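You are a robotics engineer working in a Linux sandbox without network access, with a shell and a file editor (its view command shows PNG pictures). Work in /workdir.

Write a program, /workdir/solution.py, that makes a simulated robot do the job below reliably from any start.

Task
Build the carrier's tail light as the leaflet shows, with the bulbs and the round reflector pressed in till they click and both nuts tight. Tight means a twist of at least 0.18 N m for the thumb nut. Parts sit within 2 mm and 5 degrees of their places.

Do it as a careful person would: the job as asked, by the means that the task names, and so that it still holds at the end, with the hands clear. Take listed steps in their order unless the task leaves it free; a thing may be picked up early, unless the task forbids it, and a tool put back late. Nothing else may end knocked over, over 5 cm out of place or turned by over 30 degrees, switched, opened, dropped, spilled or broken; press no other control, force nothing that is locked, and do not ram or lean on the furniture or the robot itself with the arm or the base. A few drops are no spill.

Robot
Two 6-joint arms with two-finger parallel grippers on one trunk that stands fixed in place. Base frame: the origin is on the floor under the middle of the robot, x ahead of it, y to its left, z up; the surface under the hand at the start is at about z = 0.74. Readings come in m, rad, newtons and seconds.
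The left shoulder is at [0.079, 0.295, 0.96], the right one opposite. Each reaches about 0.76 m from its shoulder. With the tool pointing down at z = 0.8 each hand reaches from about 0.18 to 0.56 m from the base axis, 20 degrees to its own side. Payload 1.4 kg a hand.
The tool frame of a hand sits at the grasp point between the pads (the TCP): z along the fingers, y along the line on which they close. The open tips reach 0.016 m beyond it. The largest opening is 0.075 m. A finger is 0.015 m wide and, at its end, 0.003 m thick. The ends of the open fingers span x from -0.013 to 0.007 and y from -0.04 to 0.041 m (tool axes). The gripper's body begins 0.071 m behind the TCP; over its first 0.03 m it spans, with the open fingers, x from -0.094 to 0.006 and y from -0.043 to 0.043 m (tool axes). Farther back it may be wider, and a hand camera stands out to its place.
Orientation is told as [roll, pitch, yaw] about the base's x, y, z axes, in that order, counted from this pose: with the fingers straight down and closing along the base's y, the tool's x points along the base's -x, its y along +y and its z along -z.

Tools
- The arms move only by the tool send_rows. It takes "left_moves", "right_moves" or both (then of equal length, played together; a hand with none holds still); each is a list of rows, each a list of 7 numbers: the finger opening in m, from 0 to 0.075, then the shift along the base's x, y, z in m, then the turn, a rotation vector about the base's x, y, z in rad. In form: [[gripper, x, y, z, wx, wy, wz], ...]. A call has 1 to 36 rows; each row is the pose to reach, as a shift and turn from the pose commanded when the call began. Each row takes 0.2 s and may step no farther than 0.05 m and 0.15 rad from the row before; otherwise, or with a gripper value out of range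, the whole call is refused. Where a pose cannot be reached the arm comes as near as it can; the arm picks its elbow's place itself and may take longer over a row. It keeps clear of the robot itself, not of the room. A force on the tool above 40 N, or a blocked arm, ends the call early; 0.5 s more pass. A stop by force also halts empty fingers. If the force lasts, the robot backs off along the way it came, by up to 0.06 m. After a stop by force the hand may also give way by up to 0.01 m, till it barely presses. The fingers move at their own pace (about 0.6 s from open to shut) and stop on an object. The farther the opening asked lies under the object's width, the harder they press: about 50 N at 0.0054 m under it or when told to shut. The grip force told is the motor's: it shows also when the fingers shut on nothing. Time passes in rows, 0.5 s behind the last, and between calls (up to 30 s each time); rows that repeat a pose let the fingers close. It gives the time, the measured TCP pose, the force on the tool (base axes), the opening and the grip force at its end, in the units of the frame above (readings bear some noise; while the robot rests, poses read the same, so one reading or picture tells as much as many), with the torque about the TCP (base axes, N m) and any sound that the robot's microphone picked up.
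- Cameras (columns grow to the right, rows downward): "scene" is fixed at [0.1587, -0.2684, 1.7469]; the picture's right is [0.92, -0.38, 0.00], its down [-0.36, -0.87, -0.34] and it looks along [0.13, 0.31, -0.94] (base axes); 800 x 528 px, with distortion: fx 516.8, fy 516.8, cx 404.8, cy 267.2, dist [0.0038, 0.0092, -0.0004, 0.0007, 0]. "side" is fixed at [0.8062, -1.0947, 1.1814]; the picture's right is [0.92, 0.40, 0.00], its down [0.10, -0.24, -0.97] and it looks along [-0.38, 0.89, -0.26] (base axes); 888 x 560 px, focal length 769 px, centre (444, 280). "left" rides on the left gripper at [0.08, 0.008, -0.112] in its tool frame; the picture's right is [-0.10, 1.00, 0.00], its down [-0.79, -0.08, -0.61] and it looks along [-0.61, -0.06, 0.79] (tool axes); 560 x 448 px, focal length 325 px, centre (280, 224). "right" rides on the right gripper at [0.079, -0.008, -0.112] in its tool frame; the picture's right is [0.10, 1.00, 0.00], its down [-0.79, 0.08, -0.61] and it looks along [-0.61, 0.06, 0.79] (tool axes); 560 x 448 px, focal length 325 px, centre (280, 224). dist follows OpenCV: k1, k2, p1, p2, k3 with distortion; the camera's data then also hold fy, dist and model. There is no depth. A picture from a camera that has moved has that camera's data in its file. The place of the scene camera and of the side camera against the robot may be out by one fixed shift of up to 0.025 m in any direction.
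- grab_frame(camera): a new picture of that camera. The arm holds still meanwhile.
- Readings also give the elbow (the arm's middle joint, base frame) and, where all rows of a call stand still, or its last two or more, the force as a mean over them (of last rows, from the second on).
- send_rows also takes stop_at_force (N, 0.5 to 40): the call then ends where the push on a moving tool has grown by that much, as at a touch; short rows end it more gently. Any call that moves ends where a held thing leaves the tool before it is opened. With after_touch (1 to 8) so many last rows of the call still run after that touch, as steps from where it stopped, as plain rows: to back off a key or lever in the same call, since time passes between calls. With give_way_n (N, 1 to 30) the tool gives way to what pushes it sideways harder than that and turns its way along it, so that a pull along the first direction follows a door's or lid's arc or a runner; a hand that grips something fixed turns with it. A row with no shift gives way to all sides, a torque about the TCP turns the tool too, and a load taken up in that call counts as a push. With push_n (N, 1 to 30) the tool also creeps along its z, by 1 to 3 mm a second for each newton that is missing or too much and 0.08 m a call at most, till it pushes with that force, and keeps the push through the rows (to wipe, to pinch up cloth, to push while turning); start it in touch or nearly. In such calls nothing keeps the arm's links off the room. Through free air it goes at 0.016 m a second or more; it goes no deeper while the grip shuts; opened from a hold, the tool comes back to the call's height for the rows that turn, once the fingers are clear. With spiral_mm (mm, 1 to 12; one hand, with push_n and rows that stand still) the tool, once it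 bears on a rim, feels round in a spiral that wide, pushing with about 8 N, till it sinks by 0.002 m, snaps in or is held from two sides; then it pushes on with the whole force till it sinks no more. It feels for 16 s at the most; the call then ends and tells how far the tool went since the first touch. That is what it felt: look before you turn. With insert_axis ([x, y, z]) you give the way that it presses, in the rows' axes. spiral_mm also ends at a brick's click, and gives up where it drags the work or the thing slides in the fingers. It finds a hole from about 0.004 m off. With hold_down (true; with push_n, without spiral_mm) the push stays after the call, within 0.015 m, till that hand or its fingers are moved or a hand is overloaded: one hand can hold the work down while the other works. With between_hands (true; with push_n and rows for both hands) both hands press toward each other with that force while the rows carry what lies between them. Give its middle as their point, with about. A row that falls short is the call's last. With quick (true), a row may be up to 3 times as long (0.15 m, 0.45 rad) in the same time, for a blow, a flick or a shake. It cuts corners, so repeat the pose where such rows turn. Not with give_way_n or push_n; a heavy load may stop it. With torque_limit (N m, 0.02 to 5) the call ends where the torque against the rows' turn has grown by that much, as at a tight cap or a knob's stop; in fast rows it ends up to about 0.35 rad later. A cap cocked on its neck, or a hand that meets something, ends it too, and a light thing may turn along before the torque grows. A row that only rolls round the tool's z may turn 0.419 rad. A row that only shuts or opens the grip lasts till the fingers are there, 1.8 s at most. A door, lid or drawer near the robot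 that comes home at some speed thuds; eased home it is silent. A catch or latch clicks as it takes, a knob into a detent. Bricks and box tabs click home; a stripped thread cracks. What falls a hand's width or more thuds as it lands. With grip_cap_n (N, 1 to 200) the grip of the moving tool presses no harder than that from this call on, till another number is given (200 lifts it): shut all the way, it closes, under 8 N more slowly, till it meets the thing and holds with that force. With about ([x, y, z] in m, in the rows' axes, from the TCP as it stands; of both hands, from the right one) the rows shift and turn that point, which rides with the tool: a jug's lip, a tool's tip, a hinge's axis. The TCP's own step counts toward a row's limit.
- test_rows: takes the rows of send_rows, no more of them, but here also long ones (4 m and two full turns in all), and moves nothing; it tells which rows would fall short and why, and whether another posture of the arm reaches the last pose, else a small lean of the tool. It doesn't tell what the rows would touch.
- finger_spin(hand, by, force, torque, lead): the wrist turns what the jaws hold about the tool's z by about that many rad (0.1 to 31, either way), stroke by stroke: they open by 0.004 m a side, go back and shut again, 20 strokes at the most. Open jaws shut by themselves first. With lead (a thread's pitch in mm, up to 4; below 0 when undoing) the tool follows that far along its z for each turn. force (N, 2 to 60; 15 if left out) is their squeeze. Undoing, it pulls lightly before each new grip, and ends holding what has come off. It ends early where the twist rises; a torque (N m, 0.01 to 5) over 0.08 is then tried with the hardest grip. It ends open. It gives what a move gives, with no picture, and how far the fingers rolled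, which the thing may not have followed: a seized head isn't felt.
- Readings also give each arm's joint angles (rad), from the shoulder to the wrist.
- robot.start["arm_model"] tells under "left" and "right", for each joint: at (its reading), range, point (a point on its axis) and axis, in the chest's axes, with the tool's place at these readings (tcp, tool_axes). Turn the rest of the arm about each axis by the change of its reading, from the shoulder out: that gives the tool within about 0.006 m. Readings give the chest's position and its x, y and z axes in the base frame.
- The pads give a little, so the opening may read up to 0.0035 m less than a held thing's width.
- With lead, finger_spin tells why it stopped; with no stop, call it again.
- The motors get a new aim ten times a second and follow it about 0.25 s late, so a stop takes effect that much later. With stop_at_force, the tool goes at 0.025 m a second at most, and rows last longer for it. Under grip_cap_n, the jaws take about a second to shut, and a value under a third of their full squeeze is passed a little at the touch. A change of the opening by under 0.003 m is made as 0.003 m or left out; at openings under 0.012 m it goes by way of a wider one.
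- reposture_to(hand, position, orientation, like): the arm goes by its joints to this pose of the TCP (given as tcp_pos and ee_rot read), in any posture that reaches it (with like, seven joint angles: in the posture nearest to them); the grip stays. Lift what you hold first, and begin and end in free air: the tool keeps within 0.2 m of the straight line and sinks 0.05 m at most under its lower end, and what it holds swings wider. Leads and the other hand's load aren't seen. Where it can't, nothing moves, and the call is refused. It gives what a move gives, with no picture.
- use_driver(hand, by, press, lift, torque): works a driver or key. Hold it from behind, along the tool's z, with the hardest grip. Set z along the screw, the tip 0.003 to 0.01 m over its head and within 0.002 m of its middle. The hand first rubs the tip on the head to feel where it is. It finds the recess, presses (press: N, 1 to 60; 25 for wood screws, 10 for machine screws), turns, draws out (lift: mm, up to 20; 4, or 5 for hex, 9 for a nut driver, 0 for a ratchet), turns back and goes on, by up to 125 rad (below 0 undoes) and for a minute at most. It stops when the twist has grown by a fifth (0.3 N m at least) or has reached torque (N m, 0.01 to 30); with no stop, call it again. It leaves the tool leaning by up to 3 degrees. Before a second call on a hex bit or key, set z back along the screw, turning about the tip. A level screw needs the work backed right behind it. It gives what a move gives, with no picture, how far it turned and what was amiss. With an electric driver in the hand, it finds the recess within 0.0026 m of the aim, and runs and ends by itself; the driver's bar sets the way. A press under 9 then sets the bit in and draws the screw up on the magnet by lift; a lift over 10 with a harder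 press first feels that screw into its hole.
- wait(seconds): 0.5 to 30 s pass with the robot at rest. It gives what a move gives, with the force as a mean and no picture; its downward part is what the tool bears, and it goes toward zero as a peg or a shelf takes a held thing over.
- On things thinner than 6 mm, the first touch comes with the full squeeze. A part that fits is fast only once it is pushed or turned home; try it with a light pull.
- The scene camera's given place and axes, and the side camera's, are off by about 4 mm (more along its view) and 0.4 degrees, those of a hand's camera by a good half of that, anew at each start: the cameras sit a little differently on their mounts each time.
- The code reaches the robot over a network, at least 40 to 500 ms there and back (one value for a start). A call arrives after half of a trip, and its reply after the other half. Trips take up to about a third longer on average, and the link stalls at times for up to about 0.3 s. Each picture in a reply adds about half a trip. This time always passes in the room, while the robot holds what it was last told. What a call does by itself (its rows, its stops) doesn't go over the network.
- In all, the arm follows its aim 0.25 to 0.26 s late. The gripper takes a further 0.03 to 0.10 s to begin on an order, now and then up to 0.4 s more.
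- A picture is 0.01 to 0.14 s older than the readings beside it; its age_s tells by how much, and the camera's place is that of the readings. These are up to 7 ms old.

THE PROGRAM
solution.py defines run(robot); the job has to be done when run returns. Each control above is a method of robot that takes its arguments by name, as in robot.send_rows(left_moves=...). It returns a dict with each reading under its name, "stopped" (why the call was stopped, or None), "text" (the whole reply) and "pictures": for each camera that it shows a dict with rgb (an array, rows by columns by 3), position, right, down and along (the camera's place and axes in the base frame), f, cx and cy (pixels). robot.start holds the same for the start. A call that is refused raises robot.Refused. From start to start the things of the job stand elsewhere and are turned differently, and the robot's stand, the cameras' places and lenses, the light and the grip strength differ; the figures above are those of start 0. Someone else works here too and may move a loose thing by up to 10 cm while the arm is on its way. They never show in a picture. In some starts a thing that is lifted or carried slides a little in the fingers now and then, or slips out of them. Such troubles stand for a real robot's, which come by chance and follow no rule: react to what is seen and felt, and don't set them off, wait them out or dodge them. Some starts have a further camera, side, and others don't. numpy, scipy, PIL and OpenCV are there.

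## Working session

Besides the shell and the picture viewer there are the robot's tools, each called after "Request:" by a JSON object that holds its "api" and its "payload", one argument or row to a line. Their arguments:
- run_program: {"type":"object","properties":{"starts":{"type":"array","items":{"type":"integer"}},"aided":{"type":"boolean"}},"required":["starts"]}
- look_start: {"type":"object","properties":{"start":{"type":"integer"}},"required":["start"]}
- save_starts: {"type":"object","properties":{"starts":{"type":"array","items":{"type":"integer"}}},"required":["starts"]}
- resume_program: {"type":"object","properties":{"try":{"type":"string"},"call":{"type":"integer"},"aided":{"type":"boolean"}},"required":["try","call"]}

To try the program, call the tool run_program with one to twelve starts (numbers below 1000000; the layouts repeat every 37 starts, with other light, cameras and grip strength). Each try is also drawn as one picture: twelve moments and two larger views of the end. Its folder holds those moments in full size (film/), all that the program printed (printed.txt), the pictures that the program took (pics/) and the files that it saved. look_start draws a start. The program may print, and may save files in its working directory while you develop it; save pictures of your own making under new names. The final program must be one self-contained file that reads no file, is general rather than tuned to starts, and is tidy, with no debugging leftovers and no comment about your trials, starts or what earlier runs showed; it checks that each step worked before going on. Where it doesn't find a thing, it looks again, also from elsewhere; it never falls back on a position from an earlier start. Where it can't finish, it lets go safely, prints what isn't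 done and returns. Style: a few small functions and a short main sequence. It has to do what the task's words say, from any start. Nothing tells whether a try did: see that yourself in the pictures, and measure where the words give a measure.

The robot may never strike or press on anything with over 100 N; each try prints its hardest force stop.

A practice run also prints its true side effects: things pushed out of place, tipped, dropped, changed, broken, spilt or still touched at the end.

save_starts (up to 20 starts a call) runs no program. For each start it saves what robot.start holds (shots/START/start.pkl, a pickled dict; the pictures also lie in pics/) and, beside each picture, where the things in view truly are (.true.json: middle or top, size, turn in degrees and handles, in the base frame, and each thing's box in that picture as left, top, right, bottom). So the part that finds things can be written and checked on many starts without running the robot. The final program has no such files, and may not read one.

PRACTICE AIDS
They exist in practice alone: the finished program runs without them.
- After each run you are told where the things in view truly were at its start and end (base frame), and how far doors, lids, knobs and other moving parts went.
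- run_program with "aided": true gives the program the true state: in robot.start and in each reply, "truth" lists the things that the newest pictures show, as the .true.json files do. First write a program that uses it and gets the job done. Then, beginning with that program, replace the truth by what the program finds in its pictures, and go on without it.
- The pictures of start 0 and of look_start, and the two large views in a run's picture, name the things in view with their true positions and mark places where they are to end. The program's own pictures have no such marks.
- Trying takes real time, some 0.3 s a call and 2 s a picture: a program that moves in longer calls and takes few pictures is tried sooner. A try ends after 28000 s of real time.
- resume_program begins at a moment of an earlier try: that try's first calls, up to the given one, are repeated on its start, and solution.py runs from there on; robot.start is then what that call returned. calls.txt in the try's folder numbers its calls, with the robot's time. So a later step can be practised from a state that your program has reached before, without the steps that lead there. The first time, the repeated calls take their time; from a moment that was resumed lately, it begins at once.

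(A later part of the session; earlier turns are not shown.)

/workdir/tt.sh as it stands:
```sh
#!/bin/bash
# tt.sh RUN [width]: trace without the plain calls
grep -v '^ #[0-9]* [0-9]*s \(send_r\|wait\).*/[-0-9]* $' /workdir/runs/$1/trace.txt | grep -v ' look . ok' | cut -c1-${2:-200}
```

```bash
cd /workdir && ./tt.sh 034_start33 190 | head -60; echo ======; ./tt.sh 034_start6 190 | head -90
```

```text
FIND False
FOUND lens[-20.8 326.3 771.9] lens[-175.9 -136.9 772.9] lens[-144.0 98.2 772.6] missing []
HARD [('1.9', 'nut[173.4 -244.0 758.7] ax(0.1 0.1)'), ('1.2', 'bezel[97.0 0.0 759.0] ax(0.0 0.0)'), ('1.0', 'bulb[145.0 -294.7 756.0] ax(-33.5 -56.3)'), ('0.4', 'bulb[-135.2 -270.4 759.2] ax
CHECKPOINT 40 nut cpu 21
   examined nut brass [173.1 -243.8 749.2] tilt 180 belief 0.69 moved 0.4 []
PLAN nut[173.1 -243.8 758.7] ax(0.0 -0.1) brass -> nut[173.1 -243.8 758.7] ax(0.0 -0.1) left cost inf lean 180 width 24 tool z [0.0, -0.0, -1.0]
PLAN nut[173.1 -243.8 758.7] ax(0.0 -0.1) brass -> nut[173.1 -243.8 758.7] ax(0.0 -0.1) left cost inf lean 180 width 24 tool z [0.0, -0.0, -1.0]
PRINT trying again: the nut is out of reach
CHECKPOINT 44 nut cpu 44
   examined nut brass [173.3 -244.1 748.8] tilt 180 belief 0.66 moved 0.5 []
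PLAN nut[173.3 -244.0 758.3] ax(0.1 -0.3) brass -> nut[173.3 -244.0 758.3] ax(0.1 -0.3) left cost inf lean 180 width 24 tool z [0.0, -0.01, -1.0]
PLAN nut[173.3 -244.0 758.3] ax(0.1 -0.3) brass -> nut[173.3 -244.0 758.3] ax(0.1 -0.3) left cost inf lean 180 width 24 tool z [0.0, -0.01, -1.0]
PRINT trying again: the nut is out of reach
CHECKPOINT 48 nut cpu 68
   examined nut brass [173.3 -244.0 748.9] tilt 180 belief 0.63 moved 0.1 []
PLAN nut[173.3 -244.0 758.4] ax(0.1 -0.0) brass -> nut[173.3 -244.0 758.4] ax(0.1 -0.0) left cost inf lean 180 width 24 tool z [0.0, -0.0, -1.0]
PLAN nut[173.3 -244.0 758.4] ax(0.1 -0.0) brass -> nut[173.3 -244.0 758.4] ax(0.1 -0.0) left cost inf lean 180 width 24 tool z [0.0, -0.0, -1.0]
PRINT trying again: the nut is out of reach
CHECKPOINT 52 nut cpu 94
   examined nut brass [173.3 -244.2 748.8] tilt 180 belief 0.63 moved 0.2 []
PLAN nut[173.3 -244.2 758.3] ax(0.3 -0.1) brass -> nut[173.3 -244.2 758.3] ax(0.3 -0.1) left cost inf lean 180 width 24 tool z [0.01, -0.0, -1.0]
PLAN nut[173.3 -244.2 758.3] ax(0.3 -0.1) brass -> nut[173.3 -244.2 758.3] ax(0.3 -0.1) left cost inf lean 180 width 24 tool z [0.01, -0.0, -1.0]
PRINT trying again: the nut is out of reach
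CHECKPOINT 56 nut cpu 118
   examined nut brass [173.3 -243.9 749.1] tilt 180 belief 0.67 moved 0.4 []
PLAN nut[173.2 -243.9 758.6] ax(0.3 -0.3) brass -> nut[173.2 -243.9 758.6] ax(0.3 -0.3) left cost inf lean 180 width 24 tool z [0.0, -0.01, -1.0]
PLAN nut[173.2 -243.9 758.6] ax(0.3 -0.3) brass -> nut[173.2 -243.9 758.6] ax(0.3 -0.3) left cost inf lean 180 width 24 tool z [0.0, -0.01, -1.0]
PRINT trying again: the nut is out of reach
CHECKPOINT 60 nut cpu 141
   examined nut brass [173.4 -243.9 749.2] tilt 179 belief 0.63 moved 0.1 []
PLAN nut[173.3 -243.8 758.7] ax(0.3 -0.6) brass -> nut[173.3 -243.8 758.7] ax(0.3 -0.6) left cost inf lean 180 width 24 tool z [0.01, -0.01, -1.0]
PLAN nut[173.3 -243.8 758.7] ax(0.3 -0.6) brass -> nut[173.3 -243.8 758.7] ax(0.3 -0.6) left cost inf lean 180 width 24 tool z [0.01, -0.01, -1.0]
PRINT trying again: the nut is out of reach
END calls 65 cpu 165 real 367
======
FIND False
FOUND lens[-169.0 40.0 772.6] lens[-167.8 -279.0 772.6] lens[-158.9 272.3 772.1] missing []
HARD [('11.7', 'nut[232.7 -227.5 740.4] ax(0.1 0.1)'), ('6.7', 'bulb[162.4 -325.2 749.7] ax(21.6 68.4)'), ('1.8', 'bezel[97.0 0.0 759.0] ax(0.0 0.0)'), ('1.2', 'bulb[113.5 -263.5 759.1] ax(-
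CHECKPOINT 40 nut cpu 21
 #44 look r UNLOCATED tool [103.4 -308.5 839.9] corr [0.0 0.0 0.0] n 64 0.26
 #46 look r UNLOCATED tool [102.8 -308.0 839.2] corr [0.0 0.0 0.0] n 66 0.33
   examined nut brass [232.2 -226.7 749.9] tilt 1 belief 0.48 moved 1.0 []
PLAN nut[232.0 -226.7 740.4] ax(0.9 0.3) brass -> nut[-80.9 69.2 749.9] ax(5.7 4.8) right cost 14.0 lean -50 width 27 tool z [0.73, 0.38, -0.57]
PLAN nut[232.0 -226.7 740.4] ax(0.9 0.3) brass -> nut[-80.9 69.2 749.9] ax(5.7 4.8) right cost 14.0 lean -50 width 27 tool z [0.73, 0.38, -0.57]
 #49 look r UNLOCATED tool [223.8 -230.7 797.0] corr [0.0 0.0 0.0] n 95 0.59
 #51 look r UNLOCATED tool [224.0 -230.6 797.8] corr [0.0 0.0 0.0] n 95 0.53
   hover belief nut 0.46 [231.6 -225.7 750.0]
   approached [231.4 -223.4 757.8] miss [0.2 -0.2 0.1]
PRINT trying again: the fingers missed the nut
CHECKPOINT 64 nut cpu 38
   examined nut brass [239.8 -229.3 751.0] tilt 59 belief 0.40 moved 8.1 []
PLAN nut[233.8 -223.7 746.1] ax(38.6 -36.2) brass -> nut[233.8 -223.7 746.1] ax(38.6 -36.2) left cost inf lean 180 width 24 tool z [0.62, -0.59, 0.51]
PLAN nut[233.8 -223.7 746.1] ax(38.6 -36.2) brass -> nut[233.8 -223.7 746.1] ax(38.6 -36.2) left cost inf lean 180 width 24 tool z [0.62, -0.59, 0.51]
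PRINT trying again: the nut is out of reach
CHECKPOINT 69 nut cpu 54
 #73 look r UNLOCATED tool [112.0 -310.9 844.2] corr [0.0 0.0 0.0] n 40 0.32
   examined nut brass [240.0 -229.0 750.5] tilt 59 belief 0.31 moved 0.6 []
PLAN nut[234.1 -223.4 745.6] ax(38.6 -35.9) brass -> nut[234.1 -223.4 745.6] ax(38.6 -35.9) left cost inf lean 180 width 24 tool z [0.62, -0.59, 0.52]
PLAN nut[234.1 -223.4 745.6] ax(38.6 -35.9) brass -> nut[234.1 -223.4 745.6] ax(38.6 -35.9) left cost inf lean 180 width 24 tool z [0.62, -0.59, 0.52]
PRINT trying again: the nut is out of reach
CHECKPOINT 73 nut cpu 70
 #75 look r UNLOCATED tool [111.4 -310.5 841.2] corr [0.0 0.0 0.0] n 48 0.28
   examined nut brass [237.8 -229.1 751.5] tilt 60 belief 0.32 moved 2.5 []
PLAN nut[231.8 -223.5 746.8] ax(39.4 -35.8) brass -> nut[231.8 -223.5 746.8] ax(39.4 -35.8) left cost inf lean 180 width 24 tool z [0.63, -0.59, 0.5]
PLAN nut[231.8 -223.5 746.8] ax(39.4 -35.8) brass -> nut[231.8 -223.5 746.8] ax(39.4 -35.8) left cost inf lean 180 width 24 tool z [0.63, -0.59, 0.5]
PRINT trying again: the nut is out of reach
CHECKPOINT 77 nut cpu 88
 #81 look r UNLOCATED tool [109.3 -309.5 840.2] corr [0.0 0.0 0.0] n 53 0.29
   examined nut brass [239.6 -228.6 751.4] tilt 58 belief 0.31 moved 1.9 []
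PLAN nut[233.6 -223.2 746.4] ax(39.5 -34.4) brass -> nut[233.6 -223.2 746.4] ax(39.5 -34.4) left cost inf lean 180 width 24 tool z [0.64, -0.56, 0.53]
PLAN nut[233.6 -223.2 746.4] ax(39.5 -34.4) brass -> nut[233.6 -223.2 746.4] ax(39.5 -34.4) left cost inf lean 180 width 24 tool z [0.64, -0.56, 0.53]
PRINT trying again: the nut is out of reach
CHECKPOINT 81 nut cpu 107
 #83 look r UNLOCATED tool [111.8 -310.0 843.0] corr [0.0 0.0 0.0] n 53 0.32
   examined nut brass [239.2 -229.1 750.8] tilt 59 belief 0.33 moved 0.9 []
PLAN nut[233.3 -223.5 745.9] ax(38.5 -36.3) brass -> nut[233.3 -223.5 745.9] ax(38.5 -36.3) left cost inf lean 180 width 24 tool z [0.62, -0.59, 0.51]
PLAN nut[233.3 -223.5 745.9] ax(38.5 -36.3) brass -> nut[233.3 -223.5 745.9] ax(38.5 -36.3) left cost inf lean 180 width 24 tool z [0.62, -0.59, 0.51]
PRINT trying again: the nut is out of reach
CHECKPOINT 85 bulb cpu 124
   examined bulb white [169.0 -308.4 749.5] tilt 90 belief 0.46 moved 0.4 ['bulb[169.0 -308.0 749.0] t90 z[0.74, 0.759]']
PLAN bulb[162.7 -325.2 749.6] ax(20.5 69.5) white -> bulb[-83.1 -82.3 758.3] ax(10.0 -80.0) right cost 12.9 lean 90 width 19 tool z [0.47, -0.18, -0.87]
PLAN bulb[162.7 -325.2 749.6] ax(20.5 69.5) white -> bulb[-83.1 -82.3 758.3] ax(10.0 -80.0) right cost 12.9 lean 90 width 19 tool z [0.47, -0.18, -0.87]
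 #92 look r UNLOCATED tool [165.4 -298.4 789.5] corr [0.0 0.0 0.0] n 20 0.79
   hover belief bulb 0.57 [168.5 -307.7 749.6]
   approached [170.1 -301.9 750.4] miss [0.3 -0.1 1.4]
   in hand bulb[-24.2 0.4 15.1] ax(89.4 -0.4) moved [1.0 0.2 0.8] belief 0.32  mid [169.8 -307.6 776.8] tilt 90 ['bulb[170.0 -309.0 775.0] t90 z[0.764, 0.787]']
   in hand bulb[-23.9 0.6 15.0] ax(89.5 -0.5) moved [0.3 0.2 -0.2] belief 0.46  mid [-82.0 -103.2 766.5] tilt 89 ['bulb[-82.0 -102.0 765.0] t90 z[0.754, 0.777]']
   approached [-83.1 -82.3 762.3] miss [0.2 0.2 -2.2]
   touched down from [0.2 0.2 1.8] miss [-0.4 -0.5 0.7] 
CHECKPOINT 121 bulb cpu 133
   examined bulb white [-80.8 -99.2 758.6] tilt 89 belief 0.62 moved 1.6 ['bulb[-81.0 -99.0 758.0] t90 z[0.747, 0.77]']
PLAN bulb[-83.5 -81.4 758.3] ax(8.8 -81.2) white -> bulb[-80.0 70.0 749.0] ax(0.0 0.0) right cost 2.7 lean -55 width 19 tool z [-0.09, 0.56, -0.83]
PLAN bulb[-83.5 -81.4 758.3] ax(8.8 -81.2) white -> bulb[-80.0 70.0 749.0] ax(0.0 0.0) right cost 2.7 lean -55 width 19 tool z [-0.09, 0.56, -0.83]
   hover belief bulb 0.59 [-80.7 -99.1 758.6]
   approached [-79.3 -108.0 759.7] miss [0.5 -0.1 1.2]
   in hand bulb[20.4 -0.2 30.4] ax(-51.1 0.8) moved [0.2 0.3 -0.0] belief 0.56  mid [-79.1 -98.9 790.2] tilt 88 ['bulb[-79.0 -99.0 790.0] t90 z[0.778, 0.801]']
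   in hand bulb[20.0 -0.3 30.5] ax(-50.2 0.8) moved [-0.2 -0.1 -0.1] belief 0.42  mid [-80.2 64.9 778.6] tilt 0 ['bulb[-79.0 65.0 778.0] t3 z[0.759, 0.796]']
   approached [-80.0 70.0 753.0] miss [0.0 0.3 -1.6]
   touched down from [0.0 0.3 2.4] miss [1.4 0.9 1.1] 
CHECKPOINT 155 bulb cpu 143
   examined bulb white [-78.7 71.2 768.3] tilt 2 belief 0.63 moved 1.2 ['bulb[-79.0 71.0 767.0] t0 z[0.749, 0.785]']
PLAN bulb[-78.5 71.8 750.3] ax(-0.6 -2.0) white -> bulb[0.0 112.0 769.0] ax(0.0 0.0) left cost 0.3 lean 0 width 19 tool z [0.01, 0.04, -1.0]
PRINT now easy bulb[-78.5 71.8 750.3] ax(-0.6 -2.0) after 2
CHECKPOINT 160 bezel cpu 144
   examined bezel  [96.9 0.0 763.7] tilt 0 belief 0.69 moved 0.2 ['bezel[97.0 0.0 763.0] t0 z[0.759, 0.768]']
PLAN bezel[96.9 0.0 759.2] ax(-0.0 -0.0)  -> bezel[96.9 0.0 759.2] ax(-0.0 -0.0) left cost inf lean 30 width 58 tool z [0.0, 0.5, -0.87]
PLAN bezel[96.9 0.0 759.2] ax(-0.0 -0.0)  -> bezel[96.9 0.0 759.2] ax(-0.0 -0.0) left cost inf lean 30 width 58 tool z [0.0, 0.5, -0.87]
PRINT trying again: the bezel is out of reach
CHECKPOINT 171 bezel cpu 145
   examined bezel  [96.9 0.0 763.5] tilt 0 belief 0.69 moved 0.2 ['bezel[97.0 0.0 763.0] t0 z[0.759, 0.768]']
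PLAN bezel[96.9 0.0 759.0] ax(-0.1 -0.0)  -> bezel[96.9 0.0 759.0] ax(-0.1 -0.0) left cost inf lean 30 width 58 tool z [0.0, 0.5, -0.87]
PLAN bezel[96.9 0.0 759.0] ax(-0.1 -0.0)  -> bezel[96.9 0.0 759.0] ax(-0.1 -0.0) left cost inf lean 30 width 58 tool z [0.0, 0.5, -0.87]
PRINT trying again: the bezel is out of reach
CHECKPOINT 183 bezel cpu 147
   examined bezel  [96.9 -0.0 763.7] tilt 0 belief 0.69 moved 0.2 ['bezel[97.0 0.0 763.0] t0 z[0.759, 0.768]']
PLAN bezel[96.9 -0.0 759.2] ax(-0.0 -0.1)  -> bezel[96.9 -0.0 759.2] ax(-0.0 -0.1) left cost inf lean 30 width 58 tool z [0.0, 0.5, -0.87]
PLAN bezel[96.9 -0.0 759.2] ax(-0.0 -0.1)  -> bezel[96.9 -0.0 759.2] ax(-0.0 -0.1) left cost inf lean 30 width 58 tool z [0.0, 0.5, -0.87]
PRINT trying again: the bezel is out of reach
CHECKPOINT 194 bezel cpu 149
   examined bezel  [96.9 -0.1 763.7] tilt 0 belief 0.68 moved 0.1 ['bezel[97.0 0.0 763.0] t0 z[0.759, 0.768]']
PLAN bezel[96.9 -0.0 759.2] ax(-0.1 -0.1)  -> bezel[96.9 -0.0 759.2] ax(-0.1 -0.1) left cost inf lean 30 width 58 tool z [0.0, 0.5, -0.87]
PLAN bezel[96.9 -0.0 759.2] ax(-0.1 -0.1)  -> bezel[96.9 -0.0 759.2] ax(-0.1 -0.1) left cost inf lean 30 width 58 tool z [0.0, 0.5, -0.87]
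PRINT trying again: the bezel is out of reach
CHECKPOINT 207 bezel cpu 151
   examined bezel  [97.0 0.1 763.6] tilt 0 belief 0.70 moved 0.2 ['bezel[97.0 0.0 763.0] t0 z[0.759, 0.768]']
```

```bash
cd /workdir && ./tt.sh 034_start26 190 | head -70; cat tmp/r2.py
```

```text
FIND False
   examined bulb white [-61.0 -292.9 758.1] tilt 87 belief 0.56 moved 0.7 ['bulb[-61.0 -293.0 758.0] t90 z[0.747, 0.77]']
   examined bulb white [147.9 -272.5 750.6] tilt 90 belief 0.51 moved 1.2 ['bulb[149.0 -273.0 749.0] t90 z[0.74, 0.759]']
 #51 look l UNLOCATED tool [-202.6 334.2 818.2] corr [0.0 0.0 0.0] n 0 0.00
   examined cup chrome [-189.5 342.3 755.8] tilt 21 belief 0.38 moved 2.0 ['cup[-192.0 342.0 755.0] t21 z[0.736, 0.774]']
FOUND lens[-27.2 343.4 769.3] lens[-143.9 -182.0 772.8] lens[-166.0 39.1 772.9] missing []
HARD [('inf', 'bulb[201.8 -248.3 748.3] ax(-87.0 -1.2)'), ('2.3', 'bulb[146.2 -290.4 750.5] ax(5.4 84.6)'), ('1.7', 'bezel[97.0 0.0 759.0] ax(0.0 0.0)'), ('0.5', 'bulb[-203.4 -255.2 744.8] a
CHECKPOINT 53 bulb cpu 22
   examined bulb white [183.4 -248.7 748.5] tilt 87 belief 0.54 moved 0.8 ['bulb[184.0 -249.0 749.0] t90 z[0.74, 0.759]']
PLAN bulb[201.4 -248.2 747.7] ax(-86.9 -1.5) white -> bulb[201.4 -248.2 747.7] ax(-86.9 -1.5) left cost inf lean 180 width 19 tool z [-1.0, -0.03, 0.05]
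PLAN bulb[201.4 -248.2 747.7] ax(-86.9 -1.5) white -> bulb[201.4 -248.2 747.7] ax(-86.9 -1.5) left cost inf lean 180 width 19 tool z [-1.0, -0.03, 0.05]
PRINT trying again: the bulb is out of reach
CHECKPOINT 60 bulb cpu 32
   examined bulb white [183.4 -248.6 748.3] tilt 88 belief 0.53 moved 0.2 ['bulb[184.0 -249.0 749.0] t90 z[0.74, 0.759]']
PLAN bulb[201.4 -248.1 747.6] ax(-87.2 -1.4) white -> bulb[201.4 -248.1 747.6] ax(-87.2 -1.4) left cost inf lean 180 width 19 tool z [-1.0, -0.02, 0.04]
PLAN bulb[201.4 -248.1 747.6] ax(-87.2 -1.4) white -> bulb[201.4 -248.1 747.6] ax(-87.2 -1.4) left cost inf lean 180 width 19 tool z [-1.0, -0.02, 0.04]
PRINT trying again: the bulb is out of reach
CHECKPOINT 64 bulb cpu 41
   examined bulb white [183.4 -248.4 747.9] tilt 89 belief 0.50 moved 0.4 ['bulb[184.0 -249.0 749.0] t90 z[0.74, 0.759]']
PLAN bulb[201.4 -248.2 747.7] ax(-89.0 -0.8) white -> bulb[201.4 -248.2 747.7] ax(-89.0 -0.8) left cost inf lean 180 width 19 tool z [-1.0, -0.01, 0.01]
PLAN bulb[201.4 -248.2 747.7] ax(-89.0 -0.8) white -> bulb[201.4 -248.2 747.7] ax(-89.0 -0.8) left cost inf lean 180 width 19 tool z [-1.0, -0.01, 0.01]
PRINT trying again: the bulb is out of reach
CHECKPOINT 69 bulb cpu 51
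   examined bulb white [183.2 -248.7 748.8] tilt 89 belief 0.51 moved 0.9 ['bulb[184.0 -249.0 749.0] t90 z[0.74, 0.759]']
PLAN bulb[201.2 -248.3 748.4] ax(-88.0 -1.6) white -> bulb[201.2 -248.3 748.4] ax(-88.0 -1.6) left cost inf lean 180 width 19 tool z [-1.0, -0.03, 0.02]
PLAN bulb[201.2 -248.3 748.4] ax(-88.0 -1.6) white -> bulb[201.2 -248.3 748.4] ax(-88.0 -1.6) left cost inf lean 180 width 19 tool z [-1.0, -0.03, 0.02]
PRINT trying again: the bulb is out of reach
CHECKPOINT 74 bulb cpu 62
   examined bulb white [183.4 -248.8 748.7] tilt 89 belief 0.55 moved 0.2 ['bulb[184.0 -249.0 749.0] t90 z[0.74, 0.759]']
PLAN bulb[201.4 -248.4 748.4] ax(-88.6 -1.2) white -> bulb[201.4 -248.4 748.4] ax(-88.6 -1.2) left cost inf lean 180 width 19 tool z [-1.0, -0.02, 0.01]
PLAN bulb[201.4 -248.4 748.4] ax(-88.6 -1.2) white -> bulb[201.4 -248.4 748.4] ax(-88.6 -1.2) left cost inf lean 180 width 19 tool z [-1.0, -0.02, 0.01]
PRINT trying again: the bulb is out of reach
CHECKPOINT 79 bulb cpu 74
   examined bulb white [183.4 -248.7 748.4] tilt 88 belief 0.55 moved 0.3 ['bulb[184.0 -249.0 749.0] t90 z[0.74, 0.759]']
PLAN bulb[201.4 -248.2 747.8] ax(-87.7 -1.4) white -> bulb[201.4 -248.2 747.8] ax(-87.7 -1.4) left cost inf lean 180 width 19 tool z [-1.0, -0.03, 0.03]
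PLAN bulb[201.4 -248.2 747.8] ax(-87.7 -1.4) white -> bulb[201.4 -248.2 747.8] ax(-87.7 -1.4) left cost inf lean 180 width 19 tool z [-1.0, -0.03, 0.03]
PRINT trying again: the bulb is out of reach
CHECKPOINT 84 bulb cpu 85
   examined bulb white [148.1 -272.3 750.2] tilt 90 belief 0.48 moved 0.5 ['bulb[149.0 -273.0 749.0] t90 z[0.74, 0.759]']
PLAN bulb[146.5 -290.2 750.2] ax(5.0 85.0) white -> bulb[-113.1 -23.8 758.3] ax(-70.0 -20.0) right cost 7.1 lean -100 width 36 tool z [0.64, -0.06, -0.77]
PLAN bulb[146.5 -290.2 750.2] ax(5.0 85.0) white -> bulb[-113.1 -23.8 758.3] ax(-70.0 -20.0) right cost 7.1 lean -100 width 36 tool z [0.64, -0.06, -0.77]
   hover belief bulb 0.33 [147.8 -272.7 750.2]
   approached [146.7 -272.6 749.9] miss [0.2 0.0 -0.5]
   in hand bulb[-0.8 -17.8 12.2] ax(0.3 89.2) moved [0.6 0.2 0.3] belief 0.48  mid [144.8 -273.0 769.0] tilt 90 ['bulb[146.0 -273.0 769.0] t90 z[0.759, 0.778]']
   in hand bulb[-0.4 -17.6 11.9] ax(-0.1 89.2) moved [0.2 0.2 -0.2] belief 0.47  mid [-133.8 -35.7 765.5] tilt 90 ['bulb[-134.0 -35.0 765.0] t90 z[0.751, 0.778]']
   approached [-113.1 -23.8 762.3] miss [0.2 0.4 -0.7]
   touched down from [0.2 0.4 3.3] miss [-0.5 0.1 1.3] 
CHECKPOINT 117 bulb cpu 96
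   examined bulb white [-130.2 -26.4 759.2] tilt 88 belief 0.55 moved 2.9 ['bulb[-130.0 -26.0 759.0] t90 z[0.745, 0.772]']
PLAN bulb[-113.3 -20.4 758.7] ax(-70.2 -19.7) white -> bulb[-90.0 70.0 749.0] ax(0.0 0.0) left cost 2.4 lean -55 width 19 tool z [0.52, 0.18, -0.83]
PLAN bulb[-113.3 -20.4 758.7] ax(-70.2 -19.7) white -> bulb[-90.0 70.0 749.0] ax(0.0 0.0) left cost 2.4 lean -55 width 19 tool z [0.52, 0.18, -0.83]
   hover belief bulb 0.57 [-130.0 -26.2 759.2]
   approached [-138.4 -29.2 760.5] miss [-0.3 0.0 0.6]
   in hand bulb[20.0 -0.0 32.0] ax(-55.7 -0.3) moved [-1.2 -0.1 3.3] belief 0.58 OFF 3.2 mid [-127.0 -28.8 786.9] tilt 90 ['bulb[-128.0 -29.0 790.0] t90 z[0.776, 0.803]']
   in hand bulb[20.3 -0.3 31.9] ax(-56.1 -0.2) moved [0.3 -0.2 -0.0] belief 0.32 OFF 4.6 mid [-92.8 69.1 782.8] tilt 1 ['bulb[-97.0 71.0 783.0] t1 z[0.765, 0.802]']
   approached [-90.0 70.0 753.0] miss [0.0 -0.2 0.3]
   touched down from [0.0 -0.2 4.3] miss [1.3 -0.9 -0.7] 
CHECKPOINT 150 bulb cpu 108
   examined bulb white [-92.7 71.4 766.7] tilt 0 belief 0.61 moved 4.7 ['bulb[-93.0 72.0 767.0] t0 z[0.749, 0.785]']
PLAN bulb[-92.7 71.5 748.7] ax(0.2 -0.4) white -> bulb[0.0 112.0 769.0] ax(0.0 0.0) left cost 0.2 lean 0 width 19 tool z [-0.0, 0.01, -1.0]
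PRINT now easy bulb[-92.7 71.5 748.7] ax(0.2 -0.4) after 2
CHECKPOINT 155 bezel cpu 109
   examined bezel  [96.9 -0.0 763.4] tilt 0 belief 0.68 moved 0.1 ['bezel[97.0 0.0 763.0] t0 z[0.759, 0.768]']
PLAN bezel[96.9 -0.0 758.9] ax(-0.1 -0.1)  -> bezel[96.9 -0.0 758.9] ax(-0.1 -0.1) left cost inf lean 30 width 58 tool z [0.0, 0.5, -0.87]
PLAN bezel[96.9 -0.0 758.9] ax(-0.1 -0.1)  -> bezel[96.9 -0.0 758.9] ax(-0.1 -0.1) left cost inf lean 30 width 58 tool z [0.0, 0.5, -0.87]
PRINT trying again: the bezel is out of reach
CHECKPOINT 164 bezel cpu 111
   examined bezel  [96.9 -0.1 763.3] tilt 0 belief 0.70 moved 0.2 ['bezel[97.0 0.0 763.0] t0 z[0.759, 0.768]']
PLAN bezel[96.9 -0.1 758.8] ax(-0.2 -0.0)  -> bezel[96.9 -0.1 758.8] ax(-0.2 -0.0) left cost inf lean 30 width 58 tool z [0.0, 0.5, -0.87]
PLAN bezel[96.9 -0.1 758.8] ax(-0.2 -0.0)  -> bezel[96.9 -0.1 758.8] ax(-0.2 -0.0) left cost inf lean 30 width 58 tool z [0.0, 0.5, -0.87]
from dv import *
src=open('tmp/r1.py').read().split("if sys.argv[0]")[0]; exec(src)
def why(b,p):
    ways=holds(p.kind); tools=stances(p.pose,ways.poses,spins_of(p)); down=tools[...,2,2]<-.45
    print(p.kind,(p.middle*1e3).round(),'axis',p.axis,'base',(b.arms[0].base[:3,3]*1e3).round(),'zeros',[(a.errors[14:17]*1e3).round() for a in b.arms])
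    print('  near',[(o.kind,((o.middle-p.middle)*1e3).round()) for o in b.parts if o is not p and norm(o.middle-p.middle)<.1])
    for w in set(ways.widths):
        k=down&(ways.widths==w)[:,None]; T=tools[k]; room=room_at(b,T,w,p)
        for a in b.arms:
            q,q2=a.solve(T),a.solve(shift(HOVER*Z)@T); lim=np.minimum(q-JOINT_MIN,JOINT_MAX-q).min(1)>0; f=a.freedom(q); f2=a.freedom(q2)
            print('  w%.0f'%(w*1e3),a.name,'n',len(T),'room ok',(room>-.002).sum(),'limits ok',lim.sum(),'free',(f>0).sum(),'above',((f>0)&(f2>0)).sum(),'both',((f>0)&(f2>0)&(room>-.002)).sum(),'best room of free %.1f'%(1e3*np.r_[-1,room[(f>0)&(f2>0)]].max()),'best freedom of roomy %.3f'%np.r_[-9,np.minimum(f,f2)[room>-.002]].max())
def pick(b,kind,xy): return min([p for p in b.parts if p.kind==kind],key=lambda p:norm(p.middle[:2]-np.array(xy)*MM))
if sys.argv[0].endswith('r2.py'):
    b=fake_bench('029_start9'); b.parts=[p for p in b.parts if p.kind!='cup']; why(b,pick(b,'bulb',(154,-238))); why(b,pick(b,'bulb',(-219,-166)))
    b=fake_bench(6); b.parts=[p for p in b.parts if p.kind not in('cup','bulb','lens')]; why(b,pick(b,'bezel',(0,0))); why(b,pick(b,'nut',(232,-227))); print(b.room[-2])
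    b=fake_bench(33); b.parts=[p for p in b.parts if p.kind not in('cup','bulb','lens')]; why(b,pick(b,'nut',(174,-244)))
```

```bash
cd /workdir && ./tt.sh 034_start9 170 | grep -v "stops so far" | head -70
```

```text
FIND False
   examined nut brass [146.1 -302.2 752.4] tilt 63 belief 0.46 moved 1.2 []
   examined bulb white [70.5 -300.9 758.5] tilt 89 belief 0.50 moved 0.2 ['bulb[71.0 -301.0 758.0] t90 z[0.749, 0.768]']
 #52 look r UNLOCATED tool [-223.3 -30.6 802.3] corr [0.0 0.0 0.0] n 106 0.61
 #54 look r UNLOCATED tool [-224.8 -30.7 802.2] corr [0.0 0.0 0.0] n 122 0.53
   EXAMINE FAILED bulb white [-186.0 -14.2 747.8] tilt 89 belief 0.00 moved 10.6 []
   examined bulb white [-73.7 -283.8 759.1] tilt 87 belief 0.52 moved 2.1 ['bulb[-74.0 -284.0 759.0] t90 z[0.747, 0.77]']
FOUND lens[-146.9 18.2 772.0] lens[-147.8 317.0 772.1] lens[-144.0 -181.8 772.6] missing []
HARD [('7.9', 'bulb[-217.0 -184.0 749.2] ax(-10.7 79.1)'), ('3.4', 'bulb[168.8 -247.6 749.7] ax(-55.8 34.2)'), ('0.7', 'bulb[54.2 -308.6 758.3] ax(64.6 25.4)'), ('0.5', '
CHECKPOINT 58 bulb cpu 23
   examined bulb white [-219.7 -166.5 749.0] tilt 88 belief 0.54 moved 1.1 ['bulb[-220.0 -167.0 749.0] t90 z[0.738, 0.761]']
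PLAN bulb[-216.4 -184.1 748.3] ax(-10.3 79.4) white -> bulb[-76.9 -227.7 758.3] ax(-10.0 80.0) right cost 14.4 lean -85 width 19 tool z [-0.48, -0.14, -0.87]
PLAN bulb[-216.4 -184.1 748.3] ax(-10.3 79.4) white -> bulb[-76.9 -227.7 758.3] ax(-10.0 80.0) right cost 14.4 lean -85 width 19 tool z [-0.48, -0.14, -0.87]
   EXAMINE FAILED lens red [-152.2 -194.2 774.6] tilt 92 belief 0.02 moved 15.0 []
   hover belief bulb 0.52 [-220.4 -166.2 749.1]
   approached [-221.1 -159.2 750.5] miss [-1.3 -0.6 0.4]
   in hand bulb[25.5 0.4 15.6] ax(-84.5 -0.9) moved [0.8 -0.0 0.2] belief 0.49  mid [-217.7 -165.6 777.4] tilt 87 ['bulb[-218.0 -166.0 777.0] t90 z[0.764, 0.791]']
   in hand bulb[25.8 0.7 15.1] ax(-86.1 -1.1) moved [0.3 0.3 0.0] belief 0.39  mid [-78.5 -210.9 804.5] tilt 94 ['bulb[-79.0 -211.0 806.0] t90 z[0.794, 0.818]']
PRINT trying again: stopped in row 1 (right hand): the force on the tool passed its limit at 66 N (the readings are from after the stop); the commanded pose is now the me
CHECKPOINT 94 bulb cpu 35
   in hand bulb[25.3 1.1 13.0] ax(-87.0 -1.4) moved [-0.6 0.3 -1.7] belief 0.42 OFF 3.5 mid [-87.8 -217.2 803.6] tilt 96 ['bulb[-88.0 -218.0 807.0] t91 z[0.794, 0.819]']
   in hand bulb[25.5 1.0 12.7] ax(-87.3 -1.3) moved [0.2 -0.1 -0.2] belief 0.36 OFF 3.1 mid [-88.6 -217.3 803.0] tilt 94 ['bulb[-89.0 -218.0 806.0] t89 z[0.794, 0.818]']
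   touched down from [4.3 1.2 22.6] miss [3.3 2.8 -1.3] 
   examined bulb white [-222.3 -164.0 750.9] tilt 90 belief 0.51 moved 6.5 ['bulb[-223.0 -164.0 750.0] t90 z[0.739, 0.76]']
PLAN bulb[-218.7 -181.7 750.9] ax(-11.6 78.4) white -> bulb[-80.3 -208.5 749.5] ax(0.9 -4.9) right cost 11.0 lean 50 width 19 tool z [-0.24, -0.71, -0.66]
PLAN bulb[-218.7 -181.7 750.9] ax(-11.6 78.4) white -> bulb[-80.3 -208.5 749.5] ax(0.9 -4.9) right cost 11.0 lean 50 width 19 tool z [-0.24, -0.71, -0.66]
   EXAMINE FAILED lens red [-134.6 -169.2 774.6] tilt 93 belief 0.01 moved 15.9 []
 #119 look r UNLOCATED tool [-217.0 -147.8 790.5] corr [0.0 0.0 0.0] n 136 0.39
 #121 look r UNLOCATED tool [-217.1 -147.6 790.5] corr [0.0 0.0 0.0] n 142 0.41
   hover belief bulb 0.48 [-222.0 -162.4 750.8]
   approached [-222.0 -154.8 753.4] miss [-0.7 0.0 -0.2]
 #138 look r UNLOCATED tool [-216.0 -145.0 790.5] corr [0.0 0.0 0.0] n 120 0.45
 #140 look r UNLOCATED tool [-216.0 -145.1 790.4] corr [0.0 0.0 0.0] n 121 0.44
   in hand bulb[-17.4 0.5 31.2] ax(49.0 -0.3) moved [0.1 0.4 0.1] belief 0.28 OFF 4.0 mid [-218.5 -161.1 779.2] tilt 89 ['bulb[-221.0 -164.0 778.0] t88 z[0.765, 0.79]']
   in hand bulb[-17.1 0.5 31.3] ax(49.7 -0.3) moved [0.4 -0.0 0.3] belief 0.31 OFF 4.9 mid [-68.3 -210.6 797.5] tilt 4 ['bulb[-67.0 -212.0 793.0] t10 z[0.773, 0.813]']
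   approached [-80.3 -208.5 753.5] miss [2.4 -8.2 20.8]
   touched down from [2.4 -8.2 24.8] miss [3.6 -11.5 28.1] BLOCKED
PRINT trying again: the bulb met something on its way down
CHECKPOINT 171 bulb cpu 49
   in hand bulb[-17.0 0.4 31.4] ax(49.7 -0.3) moved [0.0 -0.0 0.1] belief 0.25 OFF 4.9 mid [-75.2 -218.9 797.2] tilt 2 ['bulb[-74.0 -221.0 793.0] t8 z[0.773, 0.812]']
   in hand bulb[-17.0 -0.0 31.5] ax(49.7 -0.4) moved [0.1 -0.5 0.1] belief 0.37 OFF 5.8 mid [-107.3 -192.3 812.1] tilt 4 ['bulb[-106.0 -198.0 812.0] t57 z[0.793, 0.831]']
   in hand bulb[-17.1 -0.5 31.2] ax(50.9 -0.5) moved [0.1 -0.5 0.0] belief 0.11 OFF 4.3 mid [-107.9 -191.2 803.4] tilt 5 ['bulb[-106.0 -194.0 806.0] t83 z[0.793, 0.82]']
   in hand bulb[-16.9 -1.1 31.3] ax(50.5 -0.5) moved [0.0 -0.6 0.1] belief 0.16 OFF 5.2 mid [-107.5 -192.3 803.3] tilt 4 ['bulb[-104.0 -195.0 806.0] t83 z[0.793, 0.82]']
   touched down from [6.9 -7.4 14.6] miss [6.7 -8.0 5.9] BLOCKED
   examined bulb white [-213.0 -162.2 758.4] tilt 0 belief 0.43 moved 13.4 ['bulb[-205.0 -159.0 753.0] t108 z[0.738, 0.767]']
PLAN bulb[-213.2 -162.2 740.4] ax(0.4 -0.2) white -> bulb[0.0 -112.0 769.0] ax(0.0 0.0) right cost 0.3 lean -5 width 19 tool z [0.08, -0.03, -1.0]
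PRINT now easy bulb[-213.2 -162.2 740.4] ax(0.4 -0.2) after 2
CHECKPOINT 196 bulb cpu 51
   examined bulb white [153.4 -237.7 750.8] tilt 88 belief 0.63 moved 0.7 ['bulb[154.0 -238.0 749.0] t90 z[0.736, 0.763]']
PLAN bulb[168.3 -247.8 750.1] ax(-55.6 34.3) white -> bulb[-79.7 -211.5 749.5] ax(-0.9 4.9) right cost 5.1 lean 45 width 19 tool z [0.43, -0.59, -0.69]
PLAN bulb[168.3 -247.8 750.1] ax(-55.6 34.3) white -> bulb[-79.7 -211.5 749.5] ax(-0.9 4.9) right cost 5.1 lean 45 width 19 tool z [0.43, -0.59, -0.69]
 #203 look r UNLOCATED tool [140.9 -225.3 791.0] corr [0.0 0.0 0.0] n 18 0.86
   hover belief bulb 0.39 [155.2 -239.1 751.1]
   approached [149.5 -233.9 754.3] miss [-0.4 -0.1 0.4]
   in hand bulb[-15.9 -0.1 32.9] ax(43.9 -0.2) moved [0.4 -0.2 0.4] belief 0.46  mid [156.5 -237.7 778.2] tilt 88 ['bulb[156.0 -238.0 779.0] t90 z[0.765, 0.792]']
   in hand bulb[-17.4 -0.2 33.5] ax(47.6 -0.2) moved [-0.7 -0.1 1.4] belief 0.32 OFF 5.5 mid [-85.5 -207.8 811.6] tilt 7 ['bulb[-85.0 -211.0 816.0] t17 z[0.794, 0.837]']
   approached [-79.7 -211.5 753.5] miss [-0.7 6.7 34.6]
   touched down from [-0.7 6.7 38.6] miss [18.1 4.1 -4.8] 
CHECKPOINT 241 bulb cpu 62
   examined bulb white [-57.5 -196.1 759.0] tilt 88 belief 0.56 moved 11.1 ['bulb[-57.0 -196.0 759.0] t90 z[0.747, 0.77]']
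PLAN bulb[-54.6 -213.9 758.4] ax(-9.2 80.6) white -> bulb[-90.0 80.0 749.0] ax(0.0 0.0) right cost 2.3 lean -55 width 19 tool z [0.09, -0.54, -0.84]
PLAN bulb[-54.6 -213.9 758.4] ax(-9.2 80.6) white -> bulb[-90.0 80.0 749.0] ax(0.0 0.0) right cost 2.3 lean -55 width 19 tool z [0.09, -0.54, -0.84]
   hover belief bulb 0.57 [-57.5 -196.1 758.9]
   approached [-59.0 -187.2 760.2] miss [-0.3 0.1 -0.6]
   in hand bulb[21.9 0.0 28.7] ax(-52.8 -1.2) moved [0.3 -0.6 0.2] belief 0.50  mid [-55.3 -194.6 790.5] tilt 87 ['bulb[-55.0 -195.0 790.0] t90 z[0.778, 0.802]']
 #262 look r UNLOCATED tool [-99.9 70.9 792.8] corr [0.0 0.0 0.0] n 56 0.45
   in hand bulb[21.9 0.0 28.7] ax(-52.8 -1.2) moved [-0.0 0.0 0.0] belief 0.01  mid [-93.1 77.4 775.8] tilt 1 ['bulb[-93.0 78.0 775.0] t3 z[0.756, 0.794]']
   approached [-90.0 80.0 753.0] miss [-0.2 -0.2 -1.3]
   touched down from [-0.2 -0.2 2.7] miss [1.3 1.3 1.0] 
CHECKPOINT 274 bulb cpu 74
```

```bash
cd /workdir && grep -n "stopped\|stops so far" runs/034_start9/trace.txt | head -3 | cut -c1-600; cat tmp/r1.py; cat src/c_vision.py | sed -n 1,80p
```

```text
109: #94 135s send_r r n1 [-1.3 1.3 -30.0]  tcp[333.2 -296.6 813.1] F[-0.4  0.6  4.9] T-0.01 w17.3/37 stops so far: 1, the hardest at 66 N | stopped in row 1 (right hand): the force on the tool passed its limit at 66 N (the readings are from after the stop); the commanded pose is now the measured one
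110:PRINT trying again: stopped in row 1 (right hand): the force on the tool passed its limit at 66 N (the readings are from after the stop); the commanded pose is now the measured one
112: #95 136s send_r r n2 [0.0 0.0 0.0]  tcp[333.4 -296.2 813.2] F[-2.1 -0.1  3.5] T0.02 w17.3/38 stops so far: 1, the hardest at 66 N
from dv import *
class Fake:
    def __init__(s,n): s.start=load(n%37)
def fake_bench(s):
    if isinstance(s,str):
        ck=min(glob.glob(rundir(s)+'/ck/*.pkl'),key=lambda f:int(os.path.basename(f)[:-4])); d=pickle.load(open(ck,'rb'))[1]
        b=Bench(Fake(0))
        for a,e in zip(b.arms,d['arms']): vars(a).update(e)
        b.parts=[Part(*p) for p in d['parts']]; b.room=d['room']; b.room[-1][2:4]=TRUNK_CORNER[:2]; b.room[-1][6]=TRUNK_CORNER[2]; return b
    L=log(RUNS[s]); b=Bench(Fake(s)); P=[Part(*p) for p in pickle.load(open(f'tmp/parts{s}.pkl','rb'))]; base=L['base']
    for a in b.arms:
        a.base=base; e=[v['errors'] for v in L['views'] if v['arm']==a.name][-1]; a.errors[:len(e)]=e
    b.room+=[P[1].solid(),[*base[:2, 3], *TRUNK_CORNER[:2], np.arctan2(*base[1::-1, 0]), 0, TRUNK_CORNER[2], 0]]; T=true_parts(s)
    b.parts=[p for p in P if p.kind in('bezel','nut','reflector') or p.kind!='leaflet' and min(norm(t['at']-p.middle) for t in T if t['kind']==p.kind)<.005]
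    return b
def lean(h): return np.arctan2(h[0,2],-h[2,2])/DEG
def dry(b):
    o=''
    for p in b.parts:
        if p.kind=='bezel': p.colour=''
    for kind in SEATS:
      seats=[s for s in leaflet_seats() if s.kind==kind]; o+=' |'+kind[:3]
      for _ in range(25):
        if not [p for p in b.parts if not p.seated and seats_for(p,seats)]: break
        p=next_part(b,seats); pl=plan(b,p,seats_for(p,seats)); ot=in_the_way(b,p)
        if ot: o+=' {%s %.1f}'%(ot.kind,pl.cost); pl,p=min((pl,p),(plan(b,ot,seats_for(ot,seats)),ot),key=lambda x:x[0].cost)
        o+=' %d:%s%s(%.1f)'%(angle(p.axis,Z)/DEG,pl.arm.name[0],('w%.0f'%(pl.width*1e3) if pl.width!=holds(p.kind).widths[0] else '')+' %d'%round(lean(pl.hold))+('c' if min(abs(carry(pl.hold,np.outer([WAISTS[p.kind][0],10.5],MM*Z))[:,2]-.013))<1e-5 else ''),pl.cost)+('' if pl.goal.seated else '>%d'%round(angle(pl.goal.axis,Z)/DEG))
        if not np.isfinite(pl.cost): o+='!!%s'%(p.middle*1e3).round(); b.parts.remove(p); continue
        p.pose=pl.goal.pose
        if pl.goal.seated:
            p.seated=True; seats.remove(pl.goal)
            if p.kind=='nut':
                try: a,T=stroke_of(b,p,pl.goal); o+='[%s%d]'%(a.name[0],len(T))
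                except Trouble: o+='[!!]'
        elif p.axis[2]>.95: p.pose=resting(p.kind,p.middle*[1,1,0]+BOARD*Z,0,0).pose
    return o
if sys.argv[0].endswith('r1.py'):
  import resource
  for s in sys.argv[1:]:
    b=fake_bench(int(s) if s.isdigit() else s); t=time.time(); o=dry(b)
    print(s,'%.0fs %dMB'%(time.time()-t,resource.getrusage(0).ru_maxrss//1024),o,flush=True)
from b_models import *


# ------------------------------------------------------------------ fitting models to pictures

class View:
    """A picture, the pose of its camera, and the pixels that nothing of the robot covers."""

    def __init__(self, picture, pose):
        self.rgb, self.f, self.pose = picture['rgb'], picture['f'], pose
        self.centre = np.array([picture['cx'], picture['cy']]) - 0.5
        if 'dist' in picture:
            lens = np.array([[self.f, 0, self.centre[0]], [0, picture.get('fy', self.f), self.centre[1]], Z])
            plain = lens.copy()
            plain[1, 1] = self.f
            self.rgb = cv2.undistort(self.rgb, lens, np.array(picture['dist'], float), None, plain)
        self.smooth = cv2.GaussianBlur(self.rgb, (0, 0), 0.8)
        self.open = np.zeros(self.rgb.shape[:2], np.uint8)
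        self.open[4:-4, 4:-4] = 1

    @property
    def eye(self):
        return self.pose[:3, 3]

    @cached_property
    def edges(self):
        return edge_maps(self, 0.3)

    @cached_property
    def broad_edges(self):
        return cv2.dilate(self.edges.astype(np.int16), np.ones((3, 3))).astype(np.int8)

    def pixels(self, points):
        seen = (points - self.eye) @ self.pose[:3, :3]
        return self.f * seen[..., :2] / np.maximum(seen[..., 2:], MM) + self.centre

    def sample(self, image, pixels):
        x, y = np.moveaxis(np.clip(pixels + 0.5, 0, np.array(image.shape[1::-1]) - 1).astype(int), -1, 0)
        return image[y, x]

    def sees(self, points):
        return self.sample(self.open, self.pixels(points)) > 0

    def blot(self, mask, points, margin):
        """Clears from the mask what lies within the points' hull, or within margin pixels of it."""
        if len(points):
            hull = cv2.convexHull(np.clip(self.pixels(points), -3000, 3000).round().astype(np.int32))
            cv2.fillConvexPoly(mask, hull, 0)
            cv2.polylines(mask, [hull], True, 0, 2 * margin + 1)

    def project(self, points, directions):
        """The pixels of points on lines, and the unit normals of those lines in the picture."""
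        pixels = self.pixels(points)
        return pixels, unit(self.pixels(points + 0.1 * MM * directions) - pixels)[:, ::-1] * [1, -1]

    def match(self, points, directions, reach):
        """For each point on a line: how many pixels off the nearest strong edge lies, how far to
        trust that, and how that distance changes as the point shifts."""
        if not len(points):
            return np.zeros(0), np.zeros(0), np.zeros((0, 3))
        pixels, normals = self.project(points, directions)
        steps = np.arange(-reach - 1.5, reach + 1.6, 0.5)
        colours = 0
        for aside in (-1.2, 0, 1.2):
            at = (pixels + aside * normals[:, ::-1] * [1, -1])[:, None] + steps[:, None] * normals[:, None]
            colours += cv2.remap(self.smooth, at.astype(np.float32), None, cv2.INTER_CUBIC) / 3
        steps, contrast = steps[2:-2], norm(colours[:, 4:] - colours[:, :-4])
        left, middle, right = contrast[:, :-2], contrast[:, 1:-1], contrast[:, 2:]
        peaks = (middle >= left) * (middle > right) * np.sqrt(middle) * np.exp(-(steps[1:-1] / reach) ** 2)
        best = np.arange(len(points)), peaks.argmax(1)
        a, b, c = left[best], middle[best], right[best]
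        offsets = steps[1:-1][best[1]] + np.clip(0.25 * (a - c) / np.minimum(a - 2 * b + c, -1e-6), -0.5, 0.5)
        seen = (points - self.eye) @ self.pose[:3, :3]
        slopes = self.f / seen[:, 2:] * np.c_[normals, -dot(normals, seen[:, :2]) / seen[:, 2]]
        return offsets, np.clip((b - 6) / 30, 0, 1) * (peaks[best] > 0), slopes @ self.pose[:3, :3].T


def adjust(prior, doubt, measure, reaches, start=None):
    """The pose that agrees best with a prior of this covariance and with the edges. measure(pose,
    reach) gives their offsets, weights and derivatives. Gives the pose, its covariance, and how much
```

```bash
cd /workdir && df -h . | tail -1; ls runs | tr '\n' ' '; echo; ls runs/032_start17/views | wc -l; cat dv.py | head -50; sed -n 80,209p src/c_vision.py | grep -n "def shown" -A14
```

```text
/dev/vda        252G  5.6G   76G   7% /
003_start0 004_start0 004_start33 004_start36 005_start0 006_start0 007_start1 007_start13 007_start19 007_start20 007_start26 007_start27 007_start29 007_start33 007_start34 007_start36 007_start6 008_start37 008_start38 008_start50 008_start56 008_start66 008_start70 008_start71 008_start73 009_start0 010_start0 011_start0 012_start0 013_start0 014_start0 015_start0 016_start0 017_start0 018_start0 019_start0 020_start0 021_start0 022_start0 023_start0 024_start0 025_start0 026_start2 026_start3 026_start4 026_start5 028_start7 029_start10 029_start11 029_start12 029_start14 029_start7 029_start8 029_start9 030_start7 030_start8 031_start16 032_start17 032_start18 032_start21 032_start22 032_start23 032_start24 032_start25 032_start28 032_start30 032_start53 033_start26 033_start30 033_start33 033_start6 033_start9 034_start26 034_start30 034_start33 034_start6 034_start9 
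350
"""offline helpers for logs written by dev/log.py"""
import sys,glob,pickle,time; sys.path[:0]=['/workdir/src']
from util import save,truth,load
from util import grid as sheet
import importlib,os
for f in sorted(glob.glob('/workdir/src/[a-z]_*.py')): globals().update(vars(importlib.import_module(os.path.basename(f)[:-3])))
__name__='dv'
np.set_printoptions(precision=1,suppress=True,linewidth=200)
def unpack(d):
    v=View(dict(rgb=cv2.imdecode(d['png'],1),f=d['f'],cx=d['centre'][0]+.5,cy=d['centre'][1]+.5),d['pose']); v.open=cv2.imdecode(d['open'],0); v.d=d; v.tool=d['tool']; v.located=d['located']; return v
def log(run): return pickle.load(open(f'/workdir/runs/{run}/log.pkl','rb'))
def dots(im,uv,c=(0,255,0),r=1.):
    for u in uv:
        if abs(u).max()<1e4: cv2.circle(im,tuple((u*8).round().astype(int)),int(8*r),c,-1,cv2.LINE_AA,3)
    return im
def close(v,c,half,parts=(),n=240,label='',fix=False):
    m=v.pixels(c); sc=n/(2*half*v.f/norm(v.eye-c)); A=np.array([[sc,0,n/2-sc*m[0]],[0,sc,n/2-sc*m[1]]]); im=cv2.warpAffine(v.rgb,A,(n,n),flags=cv2.INTER_CUBIC)
    if fix: dots(im,v.pixels(shown(silhouette(FIXTURE_EDGES,v.eye),v,FIXTURE_SOLIDS)[0])@A[:,:2].T+A[:,2],(255,0,255),1.2)
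    for p,col in zip(parts,[(0,255,0),(0,200,255),(255,255,0)]*9): dots(im,v.pixels(p.lines(v.eye)[0])@A[:,:2].T+A[:,2],col,1.2)
    cv2.putText(im,str(label),(2,14),0,.45,(0,255,255)); return im
RUNS={0:'006_start0',**{s:f'007_start{s}' for s in (1,6,13,19,20,26,27,29,33,34,36)}}
def survey_views(s):
    D=log(RUNS[s])['views']; bad={19:(5,6,7),6:(15,)}.get(s,())
    return [unpack(d) for k,d in enumerate(D) if d['located'] and k not in (0,9)+bad]
def true_parts(s):
    T=truth(s%37); o=np.array([t['centre'] for t in T if t['name']=='lens bezel'][0])*[1,1,0]-[.097,0,0]
    return [dict(t,kind=t['name'].split()[-1],at=np.array(t['centre'])-o) for t in T]
def mosaic(V,z=.757,res=.001):
    xs=np.arange(.33,-.27,-res); ys=np.arange(.45,-.45,-res)
    P=np.stack(np.meshgrid(xs,ys,[z],indexing='ij'),-1)[:,:,0]
    best=np.full(P.shape[:2],-9.); M=np.zeros(P.shape,np.uint8)
    for v in V:
        uv=v.pixels(P).astype(np.float32); ok=v.sample(v.open,uv)>0
        sc=np.where(ok,unit(v.eye-P)[...,2],-9); im=cv2.remap(v.rgb,uv,None,cv2.INTER_LINEAR)
        M[sc>best]=im[sc>best]; best=np.maximum(best,sc)
    return M
def close_cases(starts=(37,38,50,56,66,71,73)):
    for s in starts:
        L=log(f'008_start{s}'); T=true_parts(s); P=[Part(*p) for p in L['parts']]
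        for kind,colour,mid,nums in L['pairs']:
            V=[unpack(L['views'][k]) for k in nums]
            if len(V)<2: continue
            t=min([t for t in T if t['kind']==kind] or [None],key=lambda t:t and norm(t['at']-mid))
            colour=colour or {'cup':'chrome','bulb':'white'}[kind]
            yield s,kind,colour,mid,V,np.array([*FIXTURE_SOLIDS,*[p.solid() for p in P if norm(p.middle-mid)>.001]]),t
def rundir(r): return sorted(glob.glob(f'/workdir/runs/{int(r):03d}_*'))[0] if str(r).isdigit() else sorted(glob.glob(f'/workdir/runs/*{r}'))[-1]
def view(r,n):
    v=unpack(pickle.load(open(f'{rundir(r)}/views/{n}.pkl','rb'))); v.parts=[Part(*p) for p in v.d['parts']]; v.held=v.d['held'] and Part(v.d['held'][0],v.tool@v.d['held'][1]); v.solids=v.d['solids']; return v
15:def shown(lines, view, solids):
16-    """Those of the points and directions that the view shows."""
17-    points, directions = lines
18-    seen = view.sees(points)
19-    seen[seen] = ~hidden(points[seen], view.eye, solids)
20-    return points[seen], directions[seen]
21-
22-
23-def edge_maps(view, blur):
24-    """For each of eight directions, how much more edge there is along it than across it (up to 100).
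25-    All clear edges count alike, and each only along its ridge."""
26-    image = view.smooth.astype(np.float32)
27-    gx, gy = cv2.Sobel(image, -1, 1, 0) / 8, cv2.Sobel(image, -1, 0, 1) / 8
28-    xx, xy, yy = (cv2.transform(a * b, np.ones((1, 3))) for a, b in ((gx, gx), (gx, gy), (gy, gy)))
29-    faint = 4 + (cv2.blur(image.mean(2), (15, 15)) / 32) ** 2
```

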